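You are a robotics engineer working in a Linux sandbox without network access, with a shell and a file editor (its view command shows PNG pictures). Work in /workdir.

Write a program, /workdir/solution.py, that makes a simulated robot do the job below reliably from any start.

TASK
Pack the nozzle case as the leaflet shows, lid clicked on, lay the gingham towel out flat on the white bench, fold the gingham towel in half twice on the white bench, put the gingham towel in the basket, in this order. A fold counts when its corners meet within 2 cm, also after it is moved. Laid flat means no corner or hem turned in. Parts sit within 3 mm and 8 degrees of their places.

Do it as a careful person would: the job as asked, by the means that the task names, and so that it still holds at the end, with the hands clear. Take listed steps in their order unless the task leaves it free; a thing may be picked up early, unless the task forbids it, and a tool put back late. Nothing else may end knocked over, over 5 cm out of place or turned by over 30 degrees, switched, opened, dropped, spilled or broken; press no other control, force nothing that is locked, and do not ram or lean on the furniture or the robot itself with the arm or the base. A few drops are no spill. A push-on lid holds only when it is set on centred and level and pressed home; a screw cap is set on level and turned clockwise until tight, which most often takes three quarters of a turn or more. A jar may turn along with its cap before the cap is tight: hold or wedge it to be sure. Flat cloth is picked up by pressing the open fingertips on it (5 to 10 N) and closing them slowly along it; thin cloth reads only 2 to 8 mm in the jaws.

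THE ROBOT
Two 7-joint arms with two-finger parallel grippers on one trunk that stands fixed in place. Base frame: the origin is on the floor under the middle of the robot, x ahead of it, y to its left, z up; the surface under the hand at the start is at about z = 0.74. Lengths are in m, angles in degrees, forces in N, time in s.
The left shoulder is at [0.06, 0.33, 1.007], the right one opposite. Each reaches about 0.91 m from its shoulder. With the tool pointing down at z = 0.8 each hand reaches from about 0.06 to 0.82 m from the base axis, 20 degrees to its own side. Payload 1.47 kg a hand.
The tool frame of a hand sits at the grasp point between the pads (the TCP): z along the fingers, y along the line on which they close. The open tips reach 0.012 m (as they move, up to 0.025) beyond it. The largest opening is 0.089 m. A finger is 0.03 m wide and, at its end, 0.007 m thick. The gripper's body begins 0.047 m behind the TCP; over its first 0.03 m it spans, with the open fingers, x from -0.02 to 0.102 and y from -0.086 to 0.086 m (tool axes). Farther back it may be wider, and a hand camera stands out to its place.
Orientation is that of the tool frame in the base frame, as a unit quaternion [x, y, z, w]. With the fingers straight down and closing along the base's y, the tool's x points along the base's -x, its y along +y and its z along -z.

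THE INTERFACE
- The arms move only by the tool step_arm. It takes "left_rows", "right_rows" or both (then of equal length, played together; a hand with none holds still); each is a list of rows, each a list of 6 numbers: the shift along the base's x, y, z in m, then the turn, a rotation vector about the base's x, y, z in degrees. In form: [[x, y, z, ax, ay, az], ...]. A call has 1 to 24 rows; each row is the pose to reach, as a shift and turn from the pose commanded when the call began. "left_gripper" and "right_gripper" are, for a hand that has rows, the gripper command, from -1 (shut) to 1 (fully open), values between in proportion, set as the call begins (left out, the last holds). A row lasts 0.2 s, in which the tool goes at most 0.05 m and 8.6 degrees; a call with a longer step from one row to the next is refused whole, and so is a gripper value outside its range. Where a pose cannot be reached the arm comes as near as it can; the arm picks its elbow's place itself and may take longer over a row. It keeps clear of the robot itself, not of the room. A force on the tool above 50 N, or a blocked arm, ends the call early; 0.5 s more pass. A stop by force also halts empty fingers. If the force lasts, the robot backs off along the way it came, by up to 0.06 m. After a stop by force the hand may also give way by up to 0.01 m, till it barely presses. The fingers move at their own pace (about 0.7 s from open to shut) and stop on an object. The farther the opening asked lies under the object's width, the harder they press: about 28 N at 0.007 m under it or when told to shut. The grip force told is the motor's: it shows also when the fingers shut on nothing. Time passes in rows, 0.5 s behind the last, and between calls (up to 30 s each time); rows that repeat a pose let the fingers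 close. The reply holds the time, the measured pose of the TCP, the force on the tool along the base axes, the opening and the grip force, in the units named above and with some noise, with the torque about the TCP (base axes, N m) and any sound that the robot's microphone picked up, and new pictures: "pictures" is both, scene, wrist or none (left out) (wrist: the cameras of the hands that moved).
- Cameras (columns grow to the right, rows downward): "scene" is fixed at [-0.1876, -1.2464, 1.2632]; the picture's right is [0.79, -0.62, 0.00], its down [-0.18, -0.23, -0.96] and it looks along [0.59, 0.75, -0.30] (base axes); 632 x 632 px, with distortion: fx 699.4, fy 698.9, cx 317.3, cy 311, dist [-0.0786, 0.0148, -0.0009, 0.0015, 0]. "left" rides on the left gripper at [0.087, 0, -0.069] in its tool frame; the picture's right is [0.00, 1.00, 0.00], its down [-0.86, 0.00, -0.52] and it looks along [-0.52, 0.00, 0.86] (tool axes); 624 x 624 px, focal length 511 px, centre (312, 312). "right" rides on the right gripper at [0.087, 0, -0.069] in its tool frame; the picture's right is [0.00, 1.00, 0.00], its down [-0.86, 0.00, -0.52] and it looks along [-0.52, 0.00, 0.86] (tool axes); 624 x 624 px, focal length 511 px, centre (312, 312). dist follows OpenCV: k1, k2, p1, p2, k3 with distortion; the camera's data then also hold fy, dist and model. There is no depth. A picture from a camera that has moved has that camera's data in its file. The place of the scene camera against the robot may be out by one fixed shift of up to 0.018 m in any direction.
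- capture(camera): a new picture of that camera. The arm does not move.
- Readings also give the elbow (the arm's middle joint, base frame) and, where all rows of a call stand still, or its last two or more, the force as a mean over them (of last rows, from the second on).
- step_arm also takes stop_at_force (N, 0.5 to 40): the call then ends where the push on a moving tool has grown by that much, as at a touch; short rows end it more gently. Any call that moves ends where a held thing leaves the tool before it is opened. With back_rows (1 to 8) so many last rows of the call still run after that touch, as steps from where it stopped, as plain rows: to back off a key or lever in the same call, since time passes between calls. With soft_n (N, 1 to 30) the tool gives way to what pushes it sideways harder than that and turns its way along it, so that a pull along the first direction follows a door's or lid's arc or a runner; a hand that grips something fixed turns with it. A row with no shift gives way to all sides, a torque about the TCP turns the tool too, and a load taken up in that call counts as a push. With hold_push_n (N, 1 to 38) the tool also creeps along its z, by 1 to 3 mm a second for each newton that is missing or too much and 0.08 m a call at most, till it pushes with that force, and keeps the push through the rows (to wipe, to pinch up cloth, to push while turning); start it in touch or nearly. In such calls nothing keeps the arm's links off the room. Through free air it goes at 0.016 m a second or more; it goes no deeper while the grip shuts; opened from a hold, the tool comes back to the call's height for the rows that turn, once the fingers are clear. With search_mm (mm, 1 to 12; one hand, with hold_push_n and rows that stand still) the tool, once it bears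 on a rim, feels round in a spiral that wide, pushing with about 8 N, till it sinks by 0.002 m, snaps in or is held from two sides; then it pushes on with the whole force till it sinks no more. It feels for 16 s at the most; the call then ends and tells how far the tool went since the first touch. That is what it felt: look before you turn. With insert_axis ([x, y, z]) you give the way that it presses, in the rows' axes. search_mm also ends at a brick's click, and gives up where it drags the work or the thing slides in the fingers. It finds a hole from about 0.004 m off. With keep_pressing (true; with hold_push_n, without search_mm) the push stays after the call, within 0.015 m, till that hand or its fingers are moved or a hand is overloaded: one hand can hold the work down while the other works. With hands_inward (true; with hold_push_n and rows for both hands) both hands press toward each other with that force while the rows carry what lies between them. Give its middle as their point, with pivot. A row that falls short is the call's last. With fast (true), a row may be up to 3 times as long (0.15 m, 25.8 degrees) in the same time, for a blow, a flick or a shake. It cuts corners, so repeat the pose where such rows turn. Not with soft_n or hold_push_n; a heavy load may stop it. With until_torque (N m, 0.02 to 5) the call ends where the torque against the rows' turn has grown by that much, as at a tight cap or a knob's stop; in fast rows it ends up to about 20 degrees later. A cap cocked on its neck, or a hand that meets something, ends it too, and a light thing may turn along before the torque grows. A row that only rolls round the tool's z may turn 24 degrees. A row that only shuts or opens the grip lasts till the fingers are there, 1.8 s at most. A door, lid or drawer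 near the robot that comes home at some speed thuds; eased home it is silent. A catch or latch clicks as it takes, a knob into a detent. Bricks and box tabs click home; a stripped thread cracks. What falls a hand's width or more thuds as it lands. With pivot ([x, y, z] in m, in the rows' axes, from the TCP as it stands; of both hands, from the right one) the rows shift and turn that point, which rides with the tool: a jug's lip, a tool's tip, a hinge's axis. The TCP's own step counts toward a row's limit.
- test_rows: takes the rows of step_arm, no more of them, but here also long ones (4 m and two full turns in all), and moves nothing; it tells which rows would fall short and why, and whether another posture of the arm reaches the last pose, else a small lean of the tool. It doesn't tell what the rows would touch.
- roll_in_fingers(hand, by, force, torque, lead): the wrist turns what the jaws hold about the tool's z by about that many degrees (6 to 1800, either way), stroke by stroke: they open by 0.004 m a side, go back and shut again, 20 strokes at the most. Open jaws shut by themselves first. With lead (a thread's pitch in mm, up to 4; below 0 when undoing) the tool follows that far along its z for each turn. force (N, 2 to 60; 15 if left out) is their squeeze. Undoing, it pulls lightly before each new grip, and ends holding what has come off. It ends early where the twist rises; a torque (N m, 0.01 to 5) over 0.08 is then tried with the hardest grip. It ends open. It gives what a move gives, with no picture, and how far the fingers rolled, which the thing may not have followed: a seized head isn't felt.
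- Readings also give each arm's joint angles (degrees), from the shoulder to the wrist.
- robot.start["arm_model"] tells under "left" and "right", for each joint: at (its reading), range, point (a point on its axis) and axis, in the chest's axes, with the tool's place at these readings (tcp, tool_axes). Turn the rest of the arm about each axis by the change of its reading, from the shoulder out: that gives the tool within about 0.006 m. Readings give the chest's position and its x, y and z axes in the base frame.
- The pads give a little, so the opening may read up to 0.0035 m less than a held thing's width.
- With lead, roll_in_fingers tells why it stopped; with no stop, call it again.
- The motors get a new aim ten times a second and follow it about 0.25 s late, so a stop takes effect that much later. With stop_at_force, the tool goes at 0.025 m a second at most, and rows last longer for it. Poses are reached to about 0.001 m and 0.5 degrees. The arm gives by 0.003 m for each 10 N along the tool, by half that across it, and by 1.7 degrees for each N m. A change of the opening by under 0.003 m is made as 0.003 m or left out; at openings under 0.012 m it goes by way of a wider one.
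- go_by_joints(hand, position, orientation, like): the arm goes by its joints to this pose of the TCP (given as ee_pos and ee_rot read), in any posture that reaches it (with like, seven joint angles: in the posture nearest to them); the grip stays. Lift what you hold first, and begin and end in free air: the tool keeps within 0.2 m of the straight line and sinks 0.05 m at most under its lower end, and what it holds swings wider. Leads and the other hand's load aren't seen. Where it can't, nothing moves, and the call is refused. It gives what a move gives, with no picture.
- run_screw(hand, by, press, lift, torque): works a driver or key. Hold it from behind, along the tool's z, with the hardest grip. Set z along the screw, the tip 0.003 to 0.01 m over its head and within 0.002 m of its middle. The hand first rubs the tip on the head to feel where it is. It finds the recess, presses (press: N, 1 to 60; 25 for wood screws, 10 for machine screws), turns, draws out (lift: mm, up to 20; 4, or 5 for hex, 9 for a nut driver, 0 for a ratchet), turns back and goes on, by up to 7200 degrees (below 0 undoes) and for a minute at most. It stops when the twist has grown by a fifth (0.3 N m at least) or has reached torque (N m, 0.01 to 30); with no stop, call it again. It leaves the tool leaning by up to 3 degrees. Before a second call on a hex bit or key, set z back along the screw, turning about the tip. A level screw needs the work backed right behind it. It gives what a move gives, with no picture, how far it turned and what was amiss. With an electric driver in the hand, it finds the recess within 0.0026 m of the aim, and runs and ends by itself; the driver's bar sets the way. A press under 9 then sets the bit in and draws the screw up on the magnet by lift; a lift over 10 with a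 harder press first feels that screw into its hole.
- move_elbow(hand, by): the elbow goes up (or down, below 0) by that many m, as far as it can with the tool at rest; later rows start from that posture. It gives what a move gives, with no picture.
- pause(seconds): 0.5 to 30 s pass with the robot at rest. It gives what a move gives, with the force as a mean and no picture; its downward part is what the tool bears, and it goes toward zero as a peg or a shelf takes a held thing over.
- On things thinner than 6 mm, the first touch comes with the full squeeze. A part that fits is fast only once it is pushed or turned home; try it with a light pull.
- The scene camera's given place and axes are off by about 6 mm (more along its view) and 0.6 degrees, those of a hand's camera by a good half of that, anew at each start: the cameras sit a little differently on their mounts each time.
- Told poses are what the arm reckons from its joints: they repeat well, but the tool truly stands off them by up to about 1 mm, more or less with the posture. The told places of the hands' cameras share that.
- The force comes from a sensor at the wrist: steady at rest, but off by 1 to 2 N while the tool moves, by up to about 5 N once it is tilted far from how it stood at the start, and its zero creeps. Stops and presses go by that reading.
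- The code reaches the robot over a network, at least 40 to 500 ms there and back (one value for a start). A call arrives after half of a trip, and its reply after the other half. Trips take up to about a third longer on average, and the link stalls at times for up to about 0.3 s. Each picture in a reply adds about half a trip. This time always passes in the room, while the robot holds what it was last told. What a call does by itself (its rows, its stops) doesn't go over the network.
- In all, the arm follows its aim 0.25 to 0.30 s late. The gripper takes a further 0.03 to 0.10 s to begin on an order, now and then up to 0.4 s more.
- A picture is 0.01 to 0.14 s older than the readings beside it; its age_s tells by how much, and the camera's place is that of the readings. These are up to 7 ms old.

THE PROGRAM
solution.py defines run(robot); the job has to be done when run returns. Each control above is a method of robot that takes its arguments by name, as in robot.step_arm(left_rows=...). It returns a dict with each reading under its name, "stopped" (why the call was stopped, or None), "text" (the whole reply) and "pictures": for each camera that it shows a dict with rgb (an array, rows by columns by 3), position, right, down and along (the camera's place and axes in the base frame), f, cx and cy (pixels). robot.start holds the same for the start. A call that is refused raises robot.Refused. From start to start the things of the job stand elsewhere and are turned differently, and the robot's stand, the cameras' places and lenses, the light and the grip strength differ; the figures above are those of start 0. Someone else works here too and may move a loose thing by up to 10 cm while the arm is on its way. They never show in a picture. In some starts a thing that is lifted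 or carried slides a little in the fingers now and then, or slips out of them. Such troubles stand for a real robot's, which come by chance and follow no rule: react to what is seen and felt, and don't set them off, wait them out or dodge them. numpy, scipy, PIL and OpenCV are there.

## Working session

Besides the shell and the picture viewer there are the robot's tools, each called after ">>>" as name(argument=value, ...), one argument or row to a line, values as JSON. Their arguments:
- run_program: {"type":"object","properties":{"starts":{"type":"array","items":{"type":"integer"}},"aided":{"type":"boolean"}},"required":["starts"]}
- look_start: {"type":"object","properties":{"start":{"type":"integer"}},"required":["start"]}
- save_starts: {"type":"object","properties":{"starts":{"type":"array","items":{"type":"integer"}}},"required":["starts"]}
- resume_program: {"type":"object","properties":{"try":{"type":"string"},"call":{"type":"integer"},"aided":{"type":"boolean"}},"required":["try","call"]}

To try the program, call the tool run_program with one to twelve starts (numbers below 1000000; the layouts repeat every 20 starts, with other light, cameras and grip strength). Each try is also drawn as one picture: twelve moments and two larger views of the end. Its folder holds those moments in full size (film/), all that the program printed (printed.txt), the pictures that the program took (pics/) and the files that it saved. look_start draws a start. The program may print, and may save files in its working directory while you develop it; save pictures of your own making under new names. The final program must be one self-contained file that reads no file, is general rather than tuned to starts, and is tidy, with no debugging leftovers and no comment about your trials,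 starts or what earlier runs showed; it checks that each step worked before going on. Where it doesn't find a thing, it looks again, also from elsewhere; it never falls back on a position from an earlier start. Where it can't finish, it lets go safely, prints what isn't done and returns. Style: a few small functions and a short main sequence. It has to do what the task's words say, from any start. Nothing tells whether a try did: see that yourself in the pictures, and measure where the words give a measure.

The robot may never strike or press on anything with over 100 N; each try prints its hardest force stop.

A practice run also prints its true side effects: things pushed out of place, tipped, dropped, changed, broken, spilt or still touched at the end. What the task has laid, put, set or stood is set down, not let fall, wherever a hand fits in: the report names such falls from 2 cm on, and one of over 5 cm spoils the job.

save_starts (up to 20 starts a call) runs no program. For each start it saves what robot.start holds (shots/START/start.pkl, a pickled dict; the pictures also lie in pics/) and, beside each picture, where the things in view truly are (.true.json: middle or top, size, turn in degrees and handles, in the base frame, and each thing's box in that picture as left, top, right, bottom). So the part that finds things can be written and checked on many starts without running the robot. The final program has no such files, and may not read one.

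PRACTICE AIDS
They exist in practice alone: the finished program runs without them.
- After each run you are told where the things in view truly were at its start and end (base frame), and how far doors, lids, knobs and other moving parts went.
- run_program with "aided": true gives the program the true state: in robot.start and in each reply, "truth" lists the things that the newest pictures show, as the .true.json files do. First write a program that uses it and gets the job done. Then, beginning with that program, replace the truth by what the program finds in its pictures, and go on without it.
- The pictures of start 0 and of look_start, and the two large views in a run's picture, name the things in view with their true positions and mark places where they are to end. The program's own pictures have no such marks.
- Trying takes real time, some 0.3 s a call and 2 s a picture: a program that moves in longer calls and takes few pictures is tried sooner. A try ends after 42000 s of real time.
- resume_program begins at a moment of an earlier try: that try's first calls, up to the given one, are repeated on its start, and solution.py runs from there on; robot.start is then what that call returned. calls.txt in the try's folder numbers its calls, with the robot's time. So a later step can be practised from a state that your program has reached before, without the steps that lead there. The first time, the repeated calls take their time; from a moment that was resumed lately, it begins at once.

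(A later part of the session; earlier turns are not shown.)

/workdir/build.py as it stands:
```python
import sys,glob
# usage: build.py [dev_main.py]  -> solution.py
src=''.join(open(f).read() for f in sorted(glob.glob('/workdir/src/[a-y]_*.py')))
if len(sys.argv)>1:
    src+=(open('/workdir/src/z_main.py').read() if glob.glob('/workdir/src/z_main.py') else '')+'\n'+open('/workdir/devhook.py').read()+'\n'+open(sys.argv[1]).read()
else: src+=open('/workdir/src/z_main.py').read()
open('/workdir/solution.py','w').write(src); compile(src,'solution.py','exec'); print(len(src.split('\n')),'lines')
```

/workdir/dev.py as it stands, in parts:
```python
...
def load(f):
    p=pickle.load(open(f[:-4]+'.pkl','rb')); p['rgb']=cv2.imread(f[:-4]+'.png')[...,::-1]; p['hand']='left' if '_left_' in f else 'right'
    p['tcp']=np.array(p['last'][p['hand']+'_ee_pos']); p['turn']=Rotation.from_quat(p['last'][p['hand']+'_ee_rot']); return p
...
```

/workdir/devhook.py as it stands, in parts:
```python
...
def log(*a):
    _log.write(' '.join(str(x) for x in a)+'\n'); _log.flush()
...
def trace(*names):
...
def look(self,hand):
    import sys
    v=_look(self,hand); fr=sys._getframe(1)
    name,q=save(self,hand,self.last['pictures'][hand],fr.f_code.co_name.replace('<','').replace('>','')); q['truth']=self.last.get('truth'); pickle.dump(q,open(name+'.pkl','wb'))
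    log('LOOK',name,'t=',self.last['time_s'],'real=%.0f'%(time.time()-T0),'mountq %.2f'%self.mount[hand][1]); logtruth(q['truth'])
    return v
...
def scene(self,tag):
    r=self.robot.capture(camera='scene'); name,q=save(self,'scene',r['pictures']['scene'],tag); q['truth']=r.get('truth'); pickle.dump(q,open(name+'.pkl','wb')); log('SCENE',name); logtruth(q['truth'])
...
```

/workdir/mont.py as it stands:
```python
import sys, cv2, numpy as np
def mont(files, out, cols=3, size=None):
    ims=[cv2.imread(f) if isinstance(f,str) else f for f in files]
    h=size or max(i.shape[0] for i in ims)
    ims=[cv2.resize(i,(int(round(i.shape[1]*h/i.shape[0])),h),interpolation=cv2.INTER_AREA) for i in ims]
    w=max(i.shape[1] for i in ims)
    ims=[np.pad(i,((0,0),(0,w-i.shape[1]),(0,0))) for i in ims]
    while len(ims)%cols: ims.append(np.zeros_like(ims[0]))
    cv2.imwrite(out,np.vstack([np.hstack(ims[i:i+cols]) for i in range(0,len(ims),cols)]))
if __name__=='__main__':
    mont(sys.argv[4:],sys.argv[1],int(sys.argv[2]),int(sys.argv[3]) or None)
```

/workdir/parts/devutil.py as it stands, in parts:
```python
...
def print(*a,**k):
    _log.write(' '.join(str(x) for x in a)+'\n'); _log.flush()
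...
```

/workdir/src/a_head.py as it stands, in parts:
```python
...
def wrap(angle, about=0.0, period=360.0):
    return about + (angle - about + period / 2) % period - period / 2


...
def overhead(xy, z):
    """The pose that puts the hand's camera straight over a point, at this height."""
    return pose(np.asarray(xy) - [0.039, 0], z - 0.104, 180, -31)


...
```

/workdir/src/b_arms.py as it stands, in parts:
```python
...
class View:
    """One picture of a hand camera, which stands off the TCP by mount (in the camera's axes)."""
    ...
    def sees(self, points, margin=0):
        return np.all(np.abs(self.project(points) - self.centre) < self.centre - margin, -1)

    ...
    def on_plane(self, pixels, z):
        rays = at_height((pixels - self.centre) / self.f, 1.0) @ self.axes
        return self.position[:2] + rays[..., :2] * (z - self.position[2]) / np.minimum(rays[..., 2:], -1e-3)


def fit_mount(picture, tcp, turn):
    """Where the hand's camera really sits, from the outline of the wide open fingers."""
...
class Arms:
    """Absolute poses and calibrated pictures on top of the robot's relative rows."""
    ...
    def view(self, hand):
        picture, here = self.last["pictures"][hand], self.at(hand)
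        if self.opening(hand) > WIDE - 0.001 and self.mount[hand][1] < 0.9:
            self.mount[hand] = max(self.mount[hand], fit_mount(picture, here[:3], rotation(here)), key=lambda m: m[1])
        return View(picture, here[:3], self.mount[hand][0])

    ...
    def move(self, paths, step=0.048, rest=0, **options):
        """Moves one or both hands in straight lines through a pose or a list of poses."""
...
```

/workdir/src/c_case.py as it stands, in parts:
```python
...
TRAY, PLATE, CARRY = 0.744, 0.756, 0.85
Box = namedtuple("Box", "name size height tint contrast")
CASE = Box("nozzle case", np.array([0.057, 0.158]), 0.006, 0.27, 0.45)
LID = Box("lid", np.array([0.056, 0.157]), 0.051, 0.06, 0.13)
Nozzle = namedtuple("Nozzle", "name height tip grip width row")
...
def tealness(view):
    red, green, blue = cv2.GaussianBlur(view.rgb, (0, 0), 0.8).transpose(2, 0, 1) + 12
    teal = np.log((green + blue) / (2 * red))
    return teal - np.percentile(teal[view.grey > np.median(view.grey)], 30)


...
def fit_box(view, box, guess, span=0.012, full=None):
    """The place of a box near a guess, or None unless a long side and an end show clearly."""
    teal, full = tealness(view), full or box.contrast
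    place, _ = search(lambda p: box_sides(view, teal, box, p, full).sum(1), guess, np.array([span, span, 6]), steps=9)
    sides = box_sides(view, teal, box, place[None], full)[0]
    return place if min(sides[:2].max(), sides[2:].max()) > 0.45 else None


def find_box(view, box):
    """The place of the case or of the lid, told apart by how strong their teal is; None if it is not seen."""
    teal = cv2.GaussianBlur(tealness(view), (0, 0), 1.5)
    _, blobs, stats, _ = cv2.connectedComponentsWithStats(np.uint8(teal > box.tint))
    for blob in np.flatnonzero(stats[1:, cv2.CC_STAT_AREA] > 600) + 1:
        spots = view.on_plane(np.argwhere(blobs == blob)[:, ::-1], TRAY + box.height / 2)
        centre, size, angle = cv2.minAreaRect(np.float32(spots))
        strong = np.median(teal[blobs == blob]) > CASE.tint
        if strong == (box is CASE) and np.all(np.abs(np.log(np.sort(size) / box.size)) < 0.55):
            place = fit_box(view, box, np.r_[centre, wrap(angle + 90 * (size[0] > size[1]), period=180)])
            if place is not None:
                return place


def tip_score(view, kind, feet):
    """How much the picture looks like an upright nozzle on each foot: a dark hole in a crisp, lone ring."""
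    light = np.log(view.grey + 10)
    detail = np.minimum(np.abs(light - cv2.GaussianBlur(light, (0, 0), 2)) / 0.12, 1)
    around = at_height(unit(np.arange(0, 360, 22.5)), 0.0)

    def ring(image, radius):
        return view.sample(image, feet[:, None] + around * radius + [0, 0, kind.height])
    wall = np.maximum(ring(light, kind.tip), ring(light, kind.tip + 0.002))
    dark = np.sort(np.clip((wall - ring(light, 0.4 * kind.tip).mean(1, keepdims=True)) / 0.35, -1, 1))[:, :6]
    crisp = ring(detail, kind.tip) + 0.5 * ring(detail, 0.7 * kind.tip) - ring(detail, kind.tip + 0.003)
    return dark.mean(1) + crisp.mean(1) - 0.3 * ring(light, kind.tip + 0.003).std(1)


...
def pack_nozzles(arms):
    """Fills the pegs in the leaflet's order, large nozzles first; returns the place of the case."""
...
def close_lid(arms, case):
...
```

```bash
cd /workdir; python3 - <<'EOF'
s=open('src/c_case.py').read()
s=s.replace('''    _, blobs, stats, _ = cv2.connectedComponentsWithStats(np.uint8(teal > box.tint))
''','''    strong = np.uint8(teal > CASE.tint)
    pale = (teal > LID.tint) & ~cv2.dilate(cv2.erode(strong, np.ones((7, 7))), np.ones((15, 15))).astype(bool)
    _, blobs, stats, _ = cv2.connectedComponentsWithStats(strong if box is CASE else np.uint8(pale))
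''').replace('''        strong = np.median(teal[blobs == blob]) > CASE.tint
        if strong == (box is CASE) and np.all(np.abs(np.log(np.sort(size) / box.size)) < 0.55):
''','''        if np.all(np.abs(np.log(np.sort(size) / box.size)) < 0.55) and stats[blob, cv2.CC_STAT_AREA] > 0.4 * np.prod(
                size) * (view.f / (view.position[2] - TRAY)) ** 2:
''')
open('src/c_case.py','w').write(s)
EOF
python3 t_r.py | grep "survey\|packed"
cat > t_r3.py <<'EOF'
exec(open('dev.py').read())
import json
for s in range(40):
    st=pickle.load(open(f'shots/{s}/start.pkl','rb')); p=st['pictures']['right']; tcp=np.array(st['right_ee_pos'])
    v=View(p,tcp,fit_mount(p,tcp,Rotation.from_quat(st['right_ee_rot']))[0])
    T=json.load(open(glob.glob(f'shots/{s}/pics/*scene.true.json')[0])); T=T if isinstance(T,list) else T['things']
    out=[]
    for n,b in (('nozzle case',CASE),('nozzle case lid',LID)):
        t=[x for x in T if x['name']==n][0]; r=find_box(v,b); vis=v.sees(np.array(t['centre'])+[[0.04,0.09,0],[0.04,-0.09,0],[-0.04,0.09,0],[-0.04,-0.09,0]]).all()
        if vis or r is not None: out.append((n[-4:],vis,None if r is None else ((r-np.r_[t['centre'][:2],t['yaw']+90])*[1000,1000,1]).round(1).tolist()))
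    if out: print(s,out)
EOF
python3 t_r3.py | sed 's/np.True_/T/g;s/np.False_/F/g'
cat > m_noz.py <<'EOF'
trace('find_box','fit_box','loose_nozzle','pick_nozzle','held_foot','set_nozzle','align_lid','press_lid')
def run(robot):
    arms=Arms(robot); log(arms.mount)
    try:
        case=pack_nozzles(arms); log('PACKED',arms.last['time_s'])
        close_lid(arms,case); log('CLOSED',arms.last['time_s'])
        arms.move({'right':overhead(case[:2],BENCH+0.3)},width=WIDE); arms.look('right'); print('done',arms.last['time_s'])
    except Setback as e:
        log('SETBACK',e); print('setback',e); arms.look('right')
EOF
python3 build.py m_noz.py
```

```text
0/001_right_survey.png [1.74 1.11 0.44] [0.82 1.5  0.23] 8 1.4 1.4 1.4s
0/029_right_packed.png [1.62 1.33 0.65] [1.55 1.94 0.39] 0 None None 1.3s
1/001_right_survey.png [ 1.41 -0.58  0.02] [ 0.82 -0.12  0.06] 8 1.9 1.2 1.3s
1/029_right_packed.png [ 1.3  -2.42  0.13] [ 0.3  -0.63  0.28] 3 None None 1.2s
2/001_right_survey.png [0.07 0.41 0.2 ] [-0.59  0.65  0.07] 8 1.9 0.9 1.4s
2/029_right_packed.png [-0.3   0.26  0.52] [-0.32  1.18  0.19] 0 None None 1.3s
3/001_right_survey.png [1.12 0.99 0.07] [1.   0.99 0.07] 8 1.1 0.5 1.4s
3/029_right_packed.png [0.71 0.93 0.03] [0.19 0.42 0.11] 0 None None 1.3s
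14/001_right_survey.png [-0.94 -0.89 -0.09] [-1.45 -1.13 -0.24] 8 1.6 1.9 1.3s
14/029_right_packed.png [-0.47 -0.41  0.27] [-1.12 -0.34 -0.17] 0 None None 1.3s
17/001_right_survey.png [ 0.73 -2.57 -0.58] [ 0.63 -2.79 -0.52] 8 1.1 0.8 1.4s
17/029_right_packed.png [ 0.93 -1.13 -0.34] [ 0.55 -1.58 -0.64] 0 None None 1.2s
0 [('case', T, [0.0, 1.6, 0.3]), (' lid', T, [-1.6, 1.2, 0.4])]
1 [('case', T, [-2.0, 0.8, -0.2]), (' lid', T, None)]
2 [('case', T, [2.4, -1.7, 0.0]), (' lid', T, [1.1, -1.2, 0.2])]
3 [('case', T, [-1.2, -0.4, -0.2]), (' lid', T, [-3.0, -0.7, 0.1])]
4 [('case', T, [2.5, -0.0, 0.4]), (' lid', T, None)]
5 [('case', T, [-1.5, 0.2, -0.1]), (' lid', T, [-3.5, -0.4, -0.1])]
6 [('case', T, [-0.4, 1.3, 0.4]), (' lid', T, [-2.0, 1.2, 0.5])]
7 [('case', T, [-2.0, 1.4, 0.4]), (' lid', T, [-3.7, 2.3, -0.0])]
8 [('case', T, [1.6, -1.1, 0.0]), (' lid', T, [0.2, -0.8, 0.3])]
9 [('case', T, [-0.7, 0.2, -0.1]), (' lid', T, None)]
10 [('case', T, [-0.9, 2.3, 0.1]), (' lid', T, [-3.3, 2.6, 0.1])]
11 [('case', T, [-0.3, 0.4, -0.1]), (' lid', T, [-1.1, -0.0, 0.0])]
12 [('case', T, [0.5, -1.0, 0.4]), (' lid', T, None)]
13 [('case', T, [-0.1, 0.3, -0.1]), (' lid', T, [-1.2, -0.1, -0.0])]
14 [('case', T, [2.9, -1.4, -0.1]), (' lid', T, None)]
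15 [('case', F, [-1.0, 0.2, 0.2]), (' lid', T, [-1.6, 0.4, 0.2])]
16 [('case', T, [0.0, -0.5, 0.0]), (' lid', T, None)]
17 [('case', T, [-1.6, 2.2, -0.4]), (' lid', T, None)]
18 [('case', T, [-0.0, 0.1, -0.7]), (' lid', T, [-1.0, 0.2, -0.9])]
19 [('case', T, [0.7, -0.1, -0.1]), (' lid', T, [-0.7, 0.5, -0.1])]
20 [('case', T, [0.9, -0.6, -0.4]), (' lid', T, [-1.1, -1.0, -0.2])]
21 [('case', T, [2.0, -2.0, -0.5]), (' lid', T, None)]
22 [('case', T, [0.2, 0.5, -0.1]), (' lid', T, None)]
23 [('case', T, [-0.8, -0.5, -0.2]), (' lid', T, [-2.5, -1.7, -0.1])]
24 [('case', T, [2.5, -0.1, 0.0]), (' lid', T, None)]
25 [('case', T, [-0.3, -1.7, 0.1]), (' lid', T, None)]
26 [('case', T, [-0.2, 1.4, 0.7]), (' lid', T, [-2.0, 1.4, 0.6])]
27 [('case', T, [0.0, 0.1, -0.0]), (' lid', T, [-1.1, 0.1, 0.2])]
28 [('case', T, [-0.6, 0.4, -0.2]), (' lid', T, [-2.0, 0.1, 0.2])]
29 [('case', T, [1.9, -0.5, 0.6]), (' lid', T, None)]
30 [('case', T, [-1.7, -2.3, -0.2]), (' lid', T, [-4.1, -2.5, 0.0])]
31 [('case', T, [0.3, 0.1, -0.0]), (' lid', T, [-0.7, -0.2, -0.0])]
32 [('case', T, [-0.7, -1.3, -0.4]), (' lid', T, None)]
33 [('case', T, [-9.2, 9.3, -0.2]), (' lid', T, [-7.5, 7.4, -0.1])]
34 [('case', T, [-2.6, -1.7, 0.3]), (' lid', T, None)]
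35 [('case', T, [0.0, -1.4, -0.1]), (' lid', T, [-1.0, -1.7, -0.1])]
36 [('case', T, [-0.9, -1.4, -0.4]), (' lid', T, None)]
37 [('case', T, [-1.1, -0.7, -0.4]), (' lid', T, [-3.0, -1.1, -0.2])]
38 [('case', T, [-2.0, 0.5, -0.4]), (' lid', T, [-3.3, -0.2, -0.6])]
39 [('case', F, [6.5, -0.9, 0.2]), (' lid', T, [6.7, 0.2, 0.1])]
515 lines
```

```bash
cd /workdir; python3 - <<'EOF'
s=open('src/c_case.py').read()
a=s.index('def find_box'); b=s.index('def tip_score')
s=s[:a]+'''def find_box(view, box):
    """The place of the case (strong teal) or of the lid (pale teal); None if it is not seen."""
    teal = cv2.GaussianBlur(tealness(view), (0, 0), 1.5)
    if box is LID:
        teal *= 1 - cv2.dilate(cv2.erode(np.uint8(teal > 0.33), np.ones((7, 7))), np.ones((15, 15)))
    for tint in box.tints:
        _, blobs, stats, _ = cv2.connectedComponentsWithStats(np.uint8(teal > tint))
        for blob in np.flatnonzero(stats[1:, cv2.CC_STAT_AREA] > 600) + 1:
            spots = view.on_plane(np.argwhere(blobs == blob)[:, ::-1], TRAY + box.height / 2)
            centre, size, angle = cv2.minAreaRect(np.float32(spots))
            if np.all(np.abs(np.log(np.sort(size) / box.size)) < 0.35 + 5 * box.height):
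                place = fit_box(view, box, np.r_[centre, wrap(angle + 90 * (size[0] > size[1]), period=180)])
                if place is not None:
                    return place


'''+s[b:]
s=s.replace('"name size height tint contrast"','"name size height tints contrast"').replace("0.006, 0.27, 0.45)","0.006, (0.33, 0.26), 0.45)").replace("0.051, 0.06, 0.13)","0.051, (0.06, 0.1, 0.14), 0.13)")
open('src/c_case.py','w').write(s)
s=open('t_r3.py').read()
s=s.replace("v=View(p,tcp,fit_mount(p,tcp,Rotation.from_quat(st['right_ee_rot']))[0])","m,q=fit_mount(p,tcp,Rotation.from_quat(st['right_ee_rot'])); v=View(p,tcp,m)").replace("if out: print(s,out)","if any(o[2] is None or np.abs(o[2]).max()>4 for o in out): print(s,round(q,2),out)")
open('t_r3.py','w').write(s)
EOF
python3 t_r3.py| sed 's/np.True_/T/g;s/np.False_/F/g'; python3 t_r.py | grep "survey\|packed" | cut -c1-90;  python3 build.py m_noz.py
```

```text
1 0.82 [('case', T, [-2.0, 0.8, -0.2]), (' lid', T, None)]
24 0.88 [('case', T, [2.5, -0.1, 0.0]), (' lid', T, None)]
30 0.9 [('case', T, [-1.7, -2.3, -0.2]), (' lid', T, [-4.1, -2.5, 0.0])]
33 0.44 [('case', T, [-9.2, 9.4, -0.2]), (' lid', T, [-7.5, 7.4, -0.1])]
34 0.92 [('case', T, [-2.6, -1.7, 0.3]), (' lid', T, [-5.9, -2.1, 0.2])]
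39 0.19 [('case', F, [6.5, -0.9, 0.2]), (' lid', T, [6.7, 0.2, 0.1])]
0/001_right_survey.png [1.73 1.12 0.43] [0.82 1.5  0.23] 8 1.4 1.4 1.3s
0/029_right_packed.png [1.63 1.32 0.65] [1.55 1.94 0.39] 0 None None 1.3s
1/001_right_survey.png [ 1.41 -0.58  0.04] [ 0.82 -0.12  0.06] 8 1.9 1.2 1.3s
1/029_right_packed.png [ 1.3  -2.42  0.13] [ 0.3  -0.63  0.28] 3 None None 1.3s
2/001_right_survey.png [0.07 0.41 0.2 ] [-0.59  0.65  0.07] 8 1.9 0.9 1.3s
2/029_right_packed.png [-0.3   0.24  0.52] [-0.32  1.18  0.19] 0 None None 1.3s
3/001_right_survey.png [1.12 1.01 0.07] [1.   0.99 0.07] 8 1.1 0.5 1.4s
3/029_right_packed.png [0.7  0.93 0.03] [0.19 0.42 0.11] 0 None None 1.3s
14/001_right_survey.png [-0.95 -0.9  -0.09] [-1.45 -1.13 -0.24] 8 1.6 1.9 1.4s
14/029_right_packed.png [-0.48 -0.39  0.25] [-1.12 -0.34 -0.17] 0 None None 1.3s
17/001_right_survey.png [ 0.73 -2.58 -0.59] [ 0.63 -2.79 -0.52] 8 1.1 0.8 1.4s
17/029_right_packed.png [ 0.93 -1.12 -0.34] [ 0.55 -1.58 -0.64] 0 None None 1.3s
515 lines
```

>>> run_program(
  starts=[300,301,302,303,304,305,306,307,308,309,310,311],
  aided=true,
)

```text
start 300: the program ran to its end; ended at 219 s after 141 calls; force stops 0; side effects: none; picture: runs/012_start300/film.png
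truly, at the start (base frame, m): nozzle case middle [0.501, -0.333, 0.76], turned -76.0 degrees; large piping nozzle middle [0.403, -0.291, 0.764], turned -76.0 degrees; large piping nozzle middle [0.35, -0.348, 0.764], turned -76.0 degrees; large piping nozzle middle [0.424, -0.374, 0.764], turned -76.0 degrees; large piping nozzle middle [0.371, -0.431, 0.764], turned -76.0 degrees; small piping nozzle middle [0.34, -0.306, 0.759], turned -76.0 degrees; small piping nozzle middle [0.413, -0.332, 0.759], turned -76.0 degrees; small piping nozzle middle [0.361, -0.39, 0.759], turned -76.0 degrees; small piping nozzle middle [0.434, -0.416, 0.759], turned -76.0 degrees; nozzle case lid middle [0.584, -0.312, 0.769], turned -76.0 degrees; gingham towel middle [0.454, 0.023, 0.762], its own corners [[0.441, 0.047, 0.741], [0.523, -0.1, 0.745], [0.374, -0.082, 0.741], [0.417, 0.193, 0.761]], 21% lying open; white bench top [0.596, 0.045, 0.74], turned -90.0 degrees; draining tray middle [0.462, -0.342, 0.744], turned -76.0 degrees; nozzle leaflet middle [0.783, 0.086, 0.873], turned -85.0 degrees
truly, at the end (base frame, m): nozzle case middle [0.508, -0.332, 0.76], turned -75.0 degrees; large piping nozzle middle [0.505, -0.274, 0.776], turned -80.0 degrees; large piping nozzle middle [0.514, -0.311, 0.776], turned -75.0 degrees; large piping nozzle middle [0.524, -0.346, 0.776], turned -72.0 degrees; large piping nozzle middle [0.533, -0.382, 0.776], turned -75.0 degrees; small piping nozzle middle [0.481, -0.281, 0.771], turned -100.0 degrees; small piping nozzle middle [0.49, -0.317, 0.771], turned -72.0 degrees; small piping nozzle middle [0.508, -0.388, 0.771], turned -91.0 degrees; small piping nozzle middle [0.498, -0.353, 0.771], turned -68.0 degrees; nozzle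 case lid middle [0.508, -0.332, 0.776], turned -75.0 degrees; gingham towel middle [0.454, 0.023, 0.762], its own corners [[0.441, 0.047, 0.741], [0.523, -0.1, 0.745], [0.374, -0.082, 0.741], [0.417, 0.193, 0.761]], 21% lying open; white bench top [0.596, 0.045, 0.74], turned -90.0 degrees; draining tray middle [0.465, -0.342, 0.744], turned -76.0 degrees; nozzle leaflet middle [0.783, 0.086, 0.873], turned -85.0 degrees
done 218.3

start 301: the program ran to its end; ended at 201 s after 143 calls; force stops 0; side effects: none; picture: runs/012_start301/film.png
truly, at the start (base frame, m): nozzle case middle [0.554, -0.339, 0.76], turned -91.0 degrees; large piping nozzle middle [0.471, -0.272, 0.764], turned -91.0 degrees; large piping nozzle middle [0.405, -0.313, 0.764], turned -91.0 degrees; large piping nozzle middle [0.469, -0.358, 0.764], turned -91.0 degrees; large piping nozzle middle [0.403, -0.399, 0.764], turned -91.0 degrees; small piping nozzle middle [0.406, -0.27, 0.759], turned -91.0 degrees; small piping nozzle middle [0.47, -0.315, 0.759], turned -91.0 degrees; small piping nozzle middle [0.404, -0.356, 0.759], turned -91.0 degrees; small piping nozzle middle [0.468, -0.401, 0.759], turned -91.0 degrees; nozzle case lid middle [0.639, -0.341, 0.769], turned -91.0 degrees; gingham towel middle [0.504, 0.023, 0.762], its own corners [[0.491, 0.048, 0.741], [0.573, -0.1, 0.745], [0.424, -0.082, 0.741], [0.467, 0.193, 0.761]], 21% lying open; white bench top [0.646, 0.045, 0.74], turned -90.0 degrees; draining tray middle [0.514, -0.338, 0.744], turned -91.0 degrees; nozzle leaflet middle [0.842, 0.038, 0.873], turned -80.0 degrees; basket middle [0.503, 0.457, 0.762], turned -90.0 degrees
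truly, at the end (base frame, m): nozzle case middle [0.563, -0.336, 0.76], turned -91.0 degrees; large piping nozzle middle [0.575, -0.28, 0.776], turned -88.0 degrees; large piping nozzle middle [0.575, -0.317, 0.776], turned -90.0 degrees; large piping nozzle middle [0.574, -0.354, 0.776], turned -88.0 degrees; large piping nozzle middle [0.574, -0.391, 0.776], turned -91.0 degrees; small piping nozzle middle [0.549, -0.317, 0.771], turned -91.0 degrees; small piping nozzle middle [0.549, -0.281, 0.771], turned -91.0 degrees; small piping nozzle middle [0.548, -0.391, 0.771], turned -91.0 degrees; small piping nozzle middle [0.548, -0.354, 0.771], turned -91.0 degrees; nozzle case lid middle [0.563, -0.336, 0.776], turned -91.0 degrees; gingham towel middle [0.504, 0.023, 0.762], its own corners [[0.491, 0.048, 0.741], [0.573, -0.1, 0.745], [0.424, -0.082, 0.741], [0.467, 0.193, 0.761]], 21% lying open; white bench top [0.646, 0.045, 0.74], turned -90.0 degrees; basket top [0.503, 0.457, 0.745], turned -90.0 degrees; draining tray middle [0.519, -0.337, 0.744], turned -91.0 degrees; nozzle leaflet middle [0.842, 0.038, 0.873], turned -80.0 degrees; basket middle [0.503, 0.457, 0.762], turned -90.0 degrees
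done 200.3

start 302: the program ran to its end; ended at 207 s after 146 calls; force stops 0; side effects: none; picture: runs/012_start302/film.png
truly, at the start (base frame, m): nozzle case middle [0.554, -0.355, 0.76], turned -86.0 degrees; large piping nozzle middle [0.465, -0.297, 0.764], turned -86.0 degrees; large piping nozzle middle [0.403, -0.344, 0.764], turned -86.0 degrees; large piping nozzle middle [0.471, -0.382, 0.764], turned -86.0 degrees; large piping nozzle middle [0.409, -0.43, 0.764], turned -86.0 degrees; small piping nozzle middle [0.4, -0.301, 0.759], turned -86.0 degrees; small piping nozzle middle [0.468, -0.34, 0.759], turned -86.0 degrees; small piping nozzle middle [0.406, -0.387, 0.759], turned -86.0 degrees; small piping nozzle middle [0.474, -0.425, 0.759], turned -86.0 degrees; nozzle case lid middle [0.639, -0.349, 0.769], turned -86.0 degrees; gingham towel middle [0.504, 0.023, 0.762], its own corners [[0.491, 0.047, 0.741], [0.573, -0.1, 0.745], [0.424, -0.082, 0.741], [0.467, 0.193, 0.761]], 21% lying open; white bench top [0.646, 0.045, 0.74], turned -90.0 degrees; basket top [0.489, 0.397, 0.745], turned -79.0 degrees; draining tray middle [0.515, -0.358, 0.744], turned -86.0 degrees; nozzle leaflet middle [0.851, 0.082, 0.873], turned -89.0 degrees; basket middle [0.489, 0.397, 0.762], turned -79.0 degrees
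truly, at the end (base frame, m): nozzle case middle [0.563, -0.347, 0.76], turned -85.0 degrees; large piping nozzle middle [0.569, -0.29, 0.776], turned -84.0 degrees; large piping nozzle middle [0.572, -0.327, 0.776], turned -82.0 degrees; large piping nozzle middle [0.575, -0.363, 0.776], turned -85.0 degrees; large piping nozzle middle [0.579, -0.4, 0.776], turned -85.0 degrees; small piping nozzle middle [0.544, -0.293, 0.771], turned -85.0 degrees; small piping nozzle middle [0.55, -0.365, 0.771], turned -85.0 degrees; small piping nozzle middle [0.552, -0.403, 0.771], turned -86.0 degrees; small piping nozzle middle [0.547, -0.33, 0.771], turned -86.0 degrees; nozzle case lid middle [0.563, -0.347, 0.776], turned -85.0 degrees; gingham towel middle [0.504, 0.023, 0.762], its own corners [[0.491, 0.047, 0.741], [0.573, -0.1, 0.745], [0.424, -0.082, 0.741], [0.467, 0.193, 0.761]], 21% lying open; white bench top [0.646, 0.045, 0.74], turned -90.0 degrees; basket top [0.489, 0.397, 0.745], turned -79.0 degrees; draining tray middle [0.519, -0.356, 0.744], turned -86.0 degrees; nozzle leaflet middle [0.851, 0.082, 0.873], turned -89.0 degrees; basket middle [0.489, 0.397, 0.762], turned -79.0 degrees
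done 206.7

start 303: the program ran to its end; ended at 74 s after 52 calls; force stops 0; side effects: none; picture: runs/012_start303/film.png
truly, at the start (base frame, m): nozzle case middle [0.501, -0.38, 0.76], turned -90.0 degrees; large piping nozzle middle [0.416, -0.316, 0.764], turned -90.0 degrees; large piping nozzle middle [0.351, -0.359, 0.764], turned -90.0 degrees; large piping nozzle middle [0.416, -0.402, 0.764], turned -90.0 degrees; large piping nozzle middle [0.351, -0.445, 0.764], turned -90.0 degrees; small piping nozzle middle [0.351, -0.316, 0.759], turned -90.0 degrees; small piping nozzle middle [0.416, -0.359, 0.759], turned -90.0 degrees; small piping nozzle middle [0.351, -0.402, 0.759], turned -90.0 degrees; small piping nozzle middle [0.416, -0.445, 0.759], turned -90.0 degrees; nozzle case lid middle [0.586, -0.38, 0.769], turned -90.0 degrees; gingham towel middle [0.454, -0.027, 0.762], its own corners [[0.441, -0.003, 0.741], [0.523, -0.15, 0.745], [0.374, -0.132, 0.741], [0.417, 0.143, 0.761]], 21% lying open; white bench top [0.596, -0.005, 0.74], turned -90.0 degrees; basket top [0.452, 0.423, 0.745], turned -82.0 degrees; draining tray middle [0.461, -0.38, 0.744], turned -90.0 degrees; nozzle leaflet middle [0.792, 0.028, 0.873], turned -95.0 degrees
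truly, at the end (base frame, m): nozzle case middle [0.505, -0.38, 0.76], turned -91.0 degrees; large piping nozzle middle [0.517, -0.323, 0.776], turned -93.0 degrees; large piping nozzle middle [0.517, -0.36, 0.776], turned -87.0 degrees; large piping nozzle middle [0.517, -0.398, 0.776], turned -90.0 degrees; large piping nozzle middle [0.353, -0.445, 0.764], turned -90.0 degrees; small piping nozzle middle [0.353, -0.316, 0.759], turned -90.0 degrees; small piping nozzle middle [0.418, -0.359, 0.759], turned -90.0 degrees; small piping nozzle middle [0.353, -0.402, 0.759], turned -90.0 degrees; small piping nozzle middle [0.418, -0.445, 0.759], turned -90.0 degrees; nozzle case lid middle [0.588, -0.38, 0.769], turned -90.0 degrees; gingham towel middle [0.454, -0.027, 0.762], its own corners [[0.441, -0.003, 0.741], [0.523, -0.15, 0.745], [0.374, -0.132, 0.741], [0.417, 0.143, 0.761]], 21% lying open; white bench top [0.596, -0.005, 0.74], turned -90.0 degrees; draining tray middle [0.463, -0.38, 0.744], turned -90.0 degrees; nozzle leaflet middle [0.792, 0.028, 0.873], turned -95.0 degrees
setback a pose was out of reach

start 304: the program ran to its end; ended at 190 s after 146 calls; force stops 0; side effects: none; picture: runs/012_start304/film.png
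truly, at the start (base frame, m): nozzle case middle [0.503, -0.43, 0.76], turned -88.0 degrees; large piping nozzle middle [0.416, -0.369, 0.764], turned -88.0 degrees; large piping nozzle middle [0.353, -0.414, 0.764], turned -88.0 degrees; large piping nozzle middle [0.419, -0.455, 0.764], turned -88.0 degrees; large piping nozzle middle [0.356, -0.5, 0.764], turned -88.0 degrees; small piping nozzle middle [0.351, -0.371, 0.759], turned -88.0 degrees; small piping nozzle middle [0.418, -0.412, 0.759], turned -88.0 degrees; small piping nozzle middle [0.354, -0.457, 0.759], turned -88.0 degrees; small piping nozzle middle [0.421, -0.498, 0.759], turned -88.0 degrees; nozzle case lid middle [0.588, -0.427, 0.769], turned -88.0 degrees; gingham towel middle [0.454, -0.077, 0.762], its own corners [[0.441, -0.052, 0.741], [0.523, -0.2, 0.745], [0.374, -0.182, 0.741], [0.417, 0.093, 0.761]], 21% lying open; white bench top [0.596, -0.055, 0.74], turned -90.0 degrees; basket top [0.484, 0.351, 0.745], turned -87.0 degrees; draining tray middle [0.463, -0.432, 0.744], turned -88.0 degrees; nozzle leaflet middle [0.756, -0.03, 0.873], turned -81.0 degrees
truly, at the end (base frame, m): nozzle case middle [0.511, -0.434, 0.76], turned -89.0 degrees; large piping nozzle middle [0.522, -0.415, 0.776], turned -87.0 degrees; large piping nozzle middle [0.522, -0.377, 0.776], turned -89.0 degrees; large piping nozzle middle [0.523, -0.451, 0.776], turned -87.0 degrees; large piping nozzle middle [0.524, -0.488, 0.776], turned -89.0 degrees; small piping nozzle middle [0.496, -0.379, 0.771], turned -88.0 degrees; small piping nozzle middle [0.497, -0.452, 0.771], turned -88.0 degrees; small piping nozzle middle [0.498, -0.489, 0.771], turned -88.0 degrees; small piping nozzle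 middle [0.496, -0.415, 0.771], turned -89.0 degrees; nozzle case lid middle [0.511, -0.434, 0.776], turned -89.0 degrees; gingham towel middle [0.454, -0.077, 0.762], its own corners [[0.441, -0.052, 0.741], [0.523, -0.2, 0.745], [0.374, -0.182, 0.741], [0.417, 0.093, 0.761]], 21% lying open; white bench top [0.596, -0.055, 0.74], turned -90.0 degrees; basket top [0.484, 0.351, 0.745], turned -87.0 degrees; draining tray middle [0.467, -0.433, 0.744], turned -88.0 degrees; nozzle leaflet middle [0.756, -0.03, 0.873], turned -81.0 degrees
done 190.2

start 305: the program ran to its end; ended at 187 s after 141 calls; force stops 0; side effects: none; picture: runs/012_start305/film.png
truly, at the start (base frame, m): nozzle case middle [0.551, -0.38, 0.76], turned -90.0 degrees; large piping nozzle middle [0.466, -0.315, 0.764], turned -90.0 degrees; large piping nozzle middle [0.401, -0.358, 0.764], turned -90.0 degrees; large piping nozzle middle [0.466, -0.401, 0.764], turned -90.0 degrees; large piping nozzle middle [0.401, -0.444, 0.764], turned -90.0 degrees; small piping nozzle middle [0.401, -0.315, 0.759], turned -90.0 degrees; small piping nozzle middle [0.466, -0.358, 0.759], turned -90.0 degrees; small piping nozzle middle [0.401, -0.401, 0.759], turned -90.0 degrees; small piping nozzle middle [0.466, -0.444, 0.759], turned -90.0 degrees; nozzle case lid middle [0.636, -0.38, 0.769], turned -90.0 degrees; gingham towel middle [0.504, -0.027, 0.762], its own corners [[0.491, -0.002, 0.741], [0.573, -0.15, 0.745], [0.424, -0.132, 0.741], [0.467, 0.143, 0.761]], 21% lying open; white bench top [0.646, -0.005, 0.74], turned -90.0 degrees; basket top [0.498, 0.419, 0.745], turned -88.0 degrees; draining tray middle [0.511, -0.38, 0.744], turned -90.0 degrees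; nozzle leaflet middle [0.816, -0.026, 0.873], turned -82.0 degrees
truly, at the end (base frame, m): nozzle case middle [0.555, -0.376, 0.76], turned -90.0 degrees; large piping nozzle middle [0.566, -0.32, 0.776], turned -86.0 degrees; large piping nozzle middle [0.567, -0.357, 0.776], turned -83.0 degrees; large piping nozzle middle [0.567, -0.394, 0.776], turned -89.0 degrees; large piping nozzle middle [0.567, -0.432, 0.776], turned -92.0 degrees; small piping nozzle middle [0.54, -0.321, 0.771], turned -90.0 degrees; small piping nozzle middle [0.541, -0.359, 0.771], turned -90.0 degrees; small piping nozzle middle [0.541, -0.431, 0.771], turned -89.0 degrees; small piping nozzle middle [0.541, -0.395, 0.771], turned -90.0 degrees; nozzle case lid middle [0.555, -0.376, 0.776], turned -90.0 degrees; gingham towel middle [0.504, -0.027, 0.762], its own corners [[0.491, -0.002, 0.741], [0.573, -0.15, 0.745], [0.424, -0.132, 0.741], [0.467, 0.143, 0.761]], 21% lying open; white bench top [0.646, -0.005, 0.74], turned -90.0 degrees; basket top [0.498, 0.419, 0.745], turned -88.0 degrees; draining tray middle [0.513, -0.379, 0.744], turned -90.0 degrees; nozzle leaflet middle [0.816, -0.026, 0.873], turned -82.0 degrees
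done 187.3

start 306: the program ran to its end; ended at 94 s after 71 calls; force stops 1, the hardest at 85 N; side effects: none; picture: runs/012_start306/film.png
truly, at the start (base frame, m): nozzle case middle [0.503, -0.208, 0.76], turned -94.0 degrees; large piping nozzle middle [0.423, -0.138, 0.764], turned -94.0 degrees; large piping nozzle middle [0.355, -0.177, 0.764], turned -94.0 degrees; large piping nozzle middle [0.417, -0.224, 0.764], turned -94.0 degrees; large piping nozzle middle [0.35, -0.263, 0.764], turned -94.0 degrees; small piping nozzle middle [0.358, -0.134, 0.759], turned -94.0 degrees; small piping nozzle middle [0.42, -0.181, 0.759], turned -94.0 degrees; small piping nozzle middle [0.352, -0.22, 0.759], turned -94.0 degrees; small piping nozzle middle [0.415, -0.267, 0.759], turned -94.0 degrees; nozzle case lid middle [0.588, -0.213, 0.769], turned -94.0 degrees; gingham towel middle [0.454, 0.123, 0.762], its own corners [[0.441, 0.147, 0.741], [0.523, 0.0, 0.745], [0.374, 0.018, 0.741], [0.417, 0.293, 0.761]], 21% lying open; white bench top [0.596, 0.145, 0.74], turned -90.0 degrees; basket top [0.476, 0.564, 0.745], turned -90.0 degrees; draining tray middle [0.464, -0.205, 0.744], turned -94.0 degrees; nozzle leaflet middle [0.773, 0.165, 0.873], turned -100.0 degrees
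truly, at the end (base frame, m): small piping nozzle middle [0.329, -0.176, 0.759], turned -97.0 degrees; small piping nozzle middle [0.421, -0.18, 0.759], turned -94.0 degrees; small piping nozzle middle [0.354, -0.219, 0.759], turned -94.0 degrees; small piping nozzle middle [0.416, -0.266, 0.759], turned -94.0 degrees; nozzle case lid middle [0.59, -0.212, 0.769], turned -94.0 degrees; gingham towel middle [0.454, 0.123, 0.762], its own corners [[0.441, 0.147, 0.741], [0.523, 0.0, 0.745], [0.374, 0.018, 0.741], [0.417, 0.293, 0.761]], 21% lying open; white bench top [0.596, 0.145, 0.74], turned -90.0 degrees; basket top [0.476, 0.564, 0.745], turned -90.0 degrees; draining tray middle [0.465, -0.205, 0.744], turned -94.0 degrees; nozzle leaflet middle [0.773, 0.165, 0.873], turned -100.0 degrees
setback stopped in row 2 (right hand): the force on the tool passed its limit at 85 N (the readings are from after the stop); the commanded pose is now the measured one

start 307: the program ran to its end; ended at 198 s after 141 calls; force stops 0; side effects: none; picture: runs/012_start307/film.png
truly, at the start (base frame, m): nozzle case middle [0.501, -0.234, 0.76], turned -92.0 degrees; large piping nozzle middle [0.418, -0.167, 0.764], turned -92.0 degrees; large piping nozzle middle [0.352, -0.208, 0.764], turned -92.0 degrees; large piping nozzle middle [0.415, -0.253, 0.764], turned -92.0 degrees; large piping nozzle middle [0.349, -0.294, 0.764], turned -92.0 degrees; small piping nozzle middle [0.353, -0.165, 0.759], turned -92.0 degrees; small piping nozzle middle [0.417, -0.21, 0.759], turned -92.0 degrees; small piping nozzle middle [0.35, -0.251, 0.759], turned -92.0 degrees; small piping nozzle middle [0.414, -0.296, 0.759], turned -92.0 degrees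; nozzle case lid middle [0.586, -0.237, 0.769], turned -92.0 degrees; gingham towel middle [0.454, 0.123, 0.762], its own corners [[0.441, 0.147, 0.741], [0.523, 0.0, 0.745], [0.374, 0.018, 0.741], [0.417, 0.293, 0.761]], 21% lying open; white bench top [0.596, 0.145, 0.74], turned -90.0 degrees; draining tray middle [0.461, -0.233, 0.744], turned -92.0 degrees; nozzle leaflet middle [0.778, 0.161, 0.873], turned -90.0 degrees
truly, at the end (base frame, m): nozzle case middle [0.507, -0.232, 0.76], turned -92.0 degrees; large piping nozzle middle [0.519, -0.176, 0.776], turned -91.0 degrees; large piping nozzle middle [0.517, -0.251, 0.776], turned -90.0 degrees; large piping nozzle middle [0.518, -0.213, 0.776], turned -90.0 degrees; large piping nozzle middle [0.517, -0.289, 0.776], turned -92.0 degrees; small piping nozzle middle [0.493, -0.177, 0.771], turned -91.0 degrees; small piping nozzle middle [0.492, -0.214, 0.771], turned -94.0 degrees; small piping nozzle middle [0.491, -0.287, 0.771], turned -92.0 degrees; small piping nozzle middle [0.492, -0.251, 0.771], turned -92.0 degrees; nozzle case lid middle [0.507, -0.232, 0.776], turned -92.0 degrees; gingham towel middle [0.454, 0.123, 0.762], its own corners [[0.441, 0.147, 0.741], [0.523, 0.0, 0.745], [0.374, 0.018, 0.741], [0.417, 0.293, 0.761]], 21% lying open; white bench top [0.596, 0.145, 0.74], turned -90.0 degrees; draining tray middle [0.464, -0.232, 0.744], turned -92.0 degrees; nozzle leaflet middle [0.778, 0.161, 0.873], turned -90.0 degrees
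done 198.4

start 308: the program ran to its end; ended at 222 s after 151 calls; force stops 0; side effects: none; picture: runs/012_start308/film.png
truly, at the start (base frame, m): nozzle case middle [0.501, -0.28, 0.76], turned -90.0 degrees; large piping nozzle middle [0.416, -0.216, 0.764], turned -90.0 degrees; large piping nozzle middle [0.351, -0.259, 0.764], turned -90.0 degrees; large piping nozzle middle [0.416, -0.302, 0.764], turned -90.0 degrees; large piping nozzle middle [0.351, -0.345, 0.764], turned -90.0 degrees; small piping nozzle middle [0.351, -0.216, 0.759], turned -90.0 degrees; small piping nozzle middle [0.416, -0.259, 0.759], turned -90.0 degrees; small piping nozzle middle [0.351, -0.302, 0.759], turned -90.0 degrees; small piping nozzle middle [0.416, -0.345, 0.759], turned -90.0 degrees; nozzle case lid middle [0.586, -0.28, 0.769], turned -90.0 degrees; gingham towel middle [0.454, 0.073, 0.762], its own corners [[0.441, 0.097, 0.741], [0.523, -0.05, 0.745], [0.374, -0.032, 0.741], [0.417, 0.243, 0.761]], 21% lying open; white bench top [0.596, 0.095, 0.74], turned -90.0 degrees; basket top [0.427, 0.479, 0.745], turned -92.0 degrees; draining tray middle [0.461, -0.28, 0.744], turned -90.0 degrees; nozzle leaflet middle [0.785, 0.098, 0.873], turned -98.0 degrees; basket middle [0.427, 0.479, 0.762], turned -92.0 degrees
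truly, at the end (base frame, m): nozzle case middle [0.511, -0.275, 0.76], turned -91.0 degrees; large piping nozzle middle [0.522, -0.293, 0.776], turned -92.0 degrees; large piping nozzle middle [0.524, -0.22, 0.776], turned -86.0 degrees; large piping nozzle middle [0.523, -0.256, 0.776], turned -85.0 degrees; large piping nozzle middle [0.522, -0.33, 0.776], turned -92.0 degrees; small piping nozzle middle [0.497, -0.22, 0.771], turned -66.0 degrees; small piping nozzle middle [0.497, -0.256, 0.771], turned -90.0 degrees; small piping nozzle middle [0.495, -0.33, 0.771], turned -90.0 degrees; small piping nozzle middle [0.496, -0.293, 0.771], turned -90.0 degrees; nozzle case lid middle [0.511, -0.275, 0.776], turned -91.0 degrees; gingham towel middle [0.454, 0.073, 0.762], its own corners [[0.441, 0.097, 0.741], [0.523, -0.05, 0.745], [0.374, -0.032, 0.741], [0.417, 0.243, 0.761]], 21% lying open; white bench top [0.596, 0.095, 0.74], turned -90.0 degrees; basket top [0.427, 0.479, 0.745], turned -92.0 degrees; draining tray middle [0.466, -0.279, 0.744], turned -90.0 degrees; nozzle leaflet middle [0.785, 0.098, 0.873], turned -98.0 degrees; basket middle [0.427, 0.479, 0.762], turned -92.0 degrees
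done 221.6

start 309: the program ran to its end; ended at 187 s after 141 calls; force stops 0; side effects: none; picture: runs/012_start309/film.png
truly, at the start (base frame, m): nozzle case middle [0.552, -0.368, 0.76], turned -88.0 degrees; large piping nozzle middle [0.465, -0.306, 0.764], turned -88.0 degrees; large piping nozzle middle [0.401, -0.352, 0.764], turned -88.0 degrees; large piping nozzle middle [0.468, -0.392, 0.764], turned -88.0 degrees; large piping nozzle middle [0.405, -0.438, 0.764], turned -88.0 degrees; small piping nozzle middle [0.4, -0.309, 0.759], turned -88.0 degrees; small piping nozzle middle [0.466, -0.349, 0.759], turned -88.0 degrees; small piping nozzle middle [0.403, -0.395, 0.759], turned -88.0 degrees; small piping nozzle middle [0.47, -0.435, 0.759], turned -88.0 degrees; nozzle case lid middle [0.637, -0.364, 0.769], turned -88.0 degrees; gingham towel middle [0.504, -0.027, 0.762], its own corners [[0.491, -0.003, 0.741], [0.573, -0.15, 0.745], [0.424, -0.132, 0.741], [0.467, 0.143, 0.761]], 21% lying open; white bench top [0.646, -0.005, 0.74], turned -90.0 degrees; draining tray middle [0.512, -0.369, 0.744], turned -88.0 degrees; nozzle leaflet middle [0.817, 0.024, 0.873], turned -92.0 degrees; basket middle [0.512, 0.389, 0.762], turned -90.0 degrees
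truly, at the end (base frame, m): nozzle case middle [0.561, -0.364, 0.76], turned -87.0 degrees; large piping nozzle middle [0.57, -0.307, 0.776], turned -85.0 degrees; large piping nozzle middle [0.573, -0.381, 0.776], turned -86.0 degrees; large piping nozzle middle [0.571, -0.344, 0.776], turned -85.0 degrees; large piping nozzle middle [0.575, -0.419, 0.776], turned -88.0 degrees; small piping nozzle middle [0.544, -0.31, 0.771], turned -88.0 degrees; small piping nozzle middle [0.547, -0.383, 0.771], turned -88.0 degrees; small piping nozzle middle [0.549, -0.421, 0.771], turned -88.0 degrees; small piping nozzle middle [0.546, -0.347, 0.771], turned -88.0 degrees; nozzle case lid middle [0.561, -0.364, 0.776], turned -87.0 degrees; gingham towel middle [0.504, -0.027, 0.762], its own corners [[0.491, -0.003, 0.741], [0.573, -0.15, 0.745], [0.424, -0.132, 0.741], [0.467, 0.143, 0.761]], 21% lying open; white bench top [0.646, -0.005, 0.74], turned -90.0 degrees; draining tray middle [0.516, -0.369, 0.744], turned -88.0 degrees; nozzle leaflet middle [0.817, 0.024, 0.873], turned -92.0 degrees; basket middle [0.512, 0.389, 0.762], turned -90.0 degrees
done 186.7

start 310: the program ran to its end; ended at 210 s after 151 calls; force stops 0; side effects: none; picture: runs/012_start310/film.png
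truly, at the start (base frame, m): nozzle case middle [0.554, -0.278, 0.76], turned -92.0 degrees; large piping nozzle middle [0.472, -0.21, 0.764], turned -92.0 degrees; large piping nozzle middle [0.405, -0.25, 0.764], turned -92.0 degrees; large piping nozzle middle [0.468, -0.296, 0.764], turned -92.0 degrees; large piping nozzle middle [0.401, -0.336, 0.764], turned -92.0 degrees; small piping nozzle middle [0.407, -0.207, 0.759], turned -92.0 degrees; small piping nozzle middle [0.47, -0.253, 0.759], turned -92.0 degrees; small piping nozzle middle [0.403, -0.293, 0.759], turned -92.0 degrees; small piping nozzle middle [0.466, -0.339, 0.759], turned -92.0 degrees; nozzle case lid middle [0.639, -0.281, 0.769], turned -92.0 degrees; gingham towel middle [0.504, 0.073, 0.762], its own corners [[0.491, 0.097, 0.741], [0.573, -0.05, 0.745], [0.424, -0.032, 0.741], [0.467, 0.243, 0.761]], 21% lying open; white bench top [0.646, 0.095, 0.74], turned -90.0 degrees; draining tray middle [0.514, -0.276, 0.744], turned -92.0 degrees; nozzle leaflet middle [0.805, 0.079, 0.873], turned -83.0 degrees; basket middle [0.479, 0.448, 0.762], turned -85.0 degrees
truly, at the end (base frame, m): nozzle case middle [0.562, -0.27, 0.76], turned -93.0 degrees; large piping nozzle middle [0.572, -0.289, 0.776], turned -91.0 degrees; large piping nozzle middle [0.574, -0.252, 0.776], turned -93.0 degrees; large piping nozzle middle [0.576, -0.215, 0.776], turned -90.0 degrees; large piping nozzle middle [0.57, -0.326, 0.776], turned -93.0 degrees; small piping nozzle middle [0.55, -0.213, 0.771], turned -91.0 degrees; small piping nozzle middle [0.544, -0.325, 0.771], turned -92.0 degrees; small piping nozzle middle [0.546, -0.287, 0.771], turned -88.0 degrees; small piping nozzle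 middle [0.548, -0.251, 0.771], turned -92.0 degrees; nozzle case lid middle [0.562, -0.27, 0.776], turned -93.0 degrees; gingham towel middle [0.504, 0.073, 0.762], its own corners [[0.491, 0.097, 0.741], [0.573, -0.05, 0.745], [0.424, -0.032, 0.741], [0.467, 0.243, 0.761]], 21% lying open; white bench top [0.646, 0.095, 0.74], turned -90.0 degrees; draining tray middle [0.518, -0.274, 0.744], turned -92.0 degrees; nozzle leaflet middle [0.805, 0.079, 0.873], turned -83.0 degrees; basket middle [0.479, 0.448, 0.762], turned -85.0 degrees
done 210.1

start 311: the program ran to its end; ended at 193 s after 146 calls; force stops 0; side effects: none; picture: runs/012_start311/film.png
truly, at the start (base frame, m): nozzle case middle [0.501, -0.28, 0.76], turned -90.0 degrees; large piping nozzle middle [0.416, -0.216, 0.764], turned -90.0 degrees; large piping nozzle middle [0.351, -0.259, 0.764], turned -90.0 degrees; large piping nozzle middle [0.416, -0.302, 0.764], turned -90.0 degrees; large piping nozzle middle [0.351, -0.345, 0.764], turned -90.0 degrees; small piping nozzle middle [0.351, -0.216, 0.759], turned -90.0 degrees; small piping nozzle middle [0.416, -0.259, 0.759], turned -90.0 degrees; small piping nozzle middle [0.351, -0.302, 0.759], turned -90.0 degrees; small piping nozzle middle [0.416, -0.345, 0.759], turned -90.0 degrees; nozzle case lid middle [0.586, -0.28, 0.769], turned -90.0 degrees; gingham towel middle [0.454, 0.073, 0.762], its own corners [[0.441, 0.097, 0.741], [0.523, -0.05, 0.745], [0.374, -0.032, 0.741], [0.417, 0.243, 0.761]], 21% lying open; white bench top [0.596, 0.095, 0.74], turned -90.0 degrees; draining tray middle [0.461, -0.28, 0.744], turned -90.0 degrees; nozzle leaflet middle [0.78, 0.11, 0.873], turned -105.0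 degrees; basket middle [0.441, 0.454, 0.762], turned -99.0 degrees
truly, at the end (base frame, m): nozzle case middle [0.506, -0.276, 0.76], turned -90.0 degrees; large piping nozzle middle [0.517, -0.219, 0.776], turned -85.0 degrees; large piping nozzle middle [0.517, -0.293, 0.776], turned -86.0 degrees; large piping nozzle middle [0.517, -0.256, 0.776], turned -88.0 degrees; large piping nozzle middle [0.518, -0.331, 0.776], turned -89.0 degrees; small piping nozzle middle [0.49, -0.22, 0.771], turned -90.0 degrees; small piping nozzle middle [0.492, -0.257, 0.771], turned -90.0 degrees; small piping nozzle middle [0.492, -0.294, 0.771], turned -90.0 degrees; small piping nozzle middle [0.492, -0.332, 0.771], turned -89.0 degrees; nozzle case lid middle [0.506, -0.276, 0.776], turned -90.0 degrees; gingham towel middle [0.454, 0.073, 0.762], its own corners [[0.441, 0.097, 0.741], [0.523, -0.05, 0.745], [0.374, -0.032, 0.741], [0.417, 0.243, 0.761]], 21% lying open; white bench top [0.596, 0.095, 0.74], turned -90.0 degrees; draining tray middle [0.463, -0.279, 0.744], turned -90.0 degrees; nozzle leaflet middle [0.78, 0.11, 0.873], turned -105.0 degrees; basket middle [0.441, 0.454, 0.762], turned -99.0 degrees
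done 192.9
```

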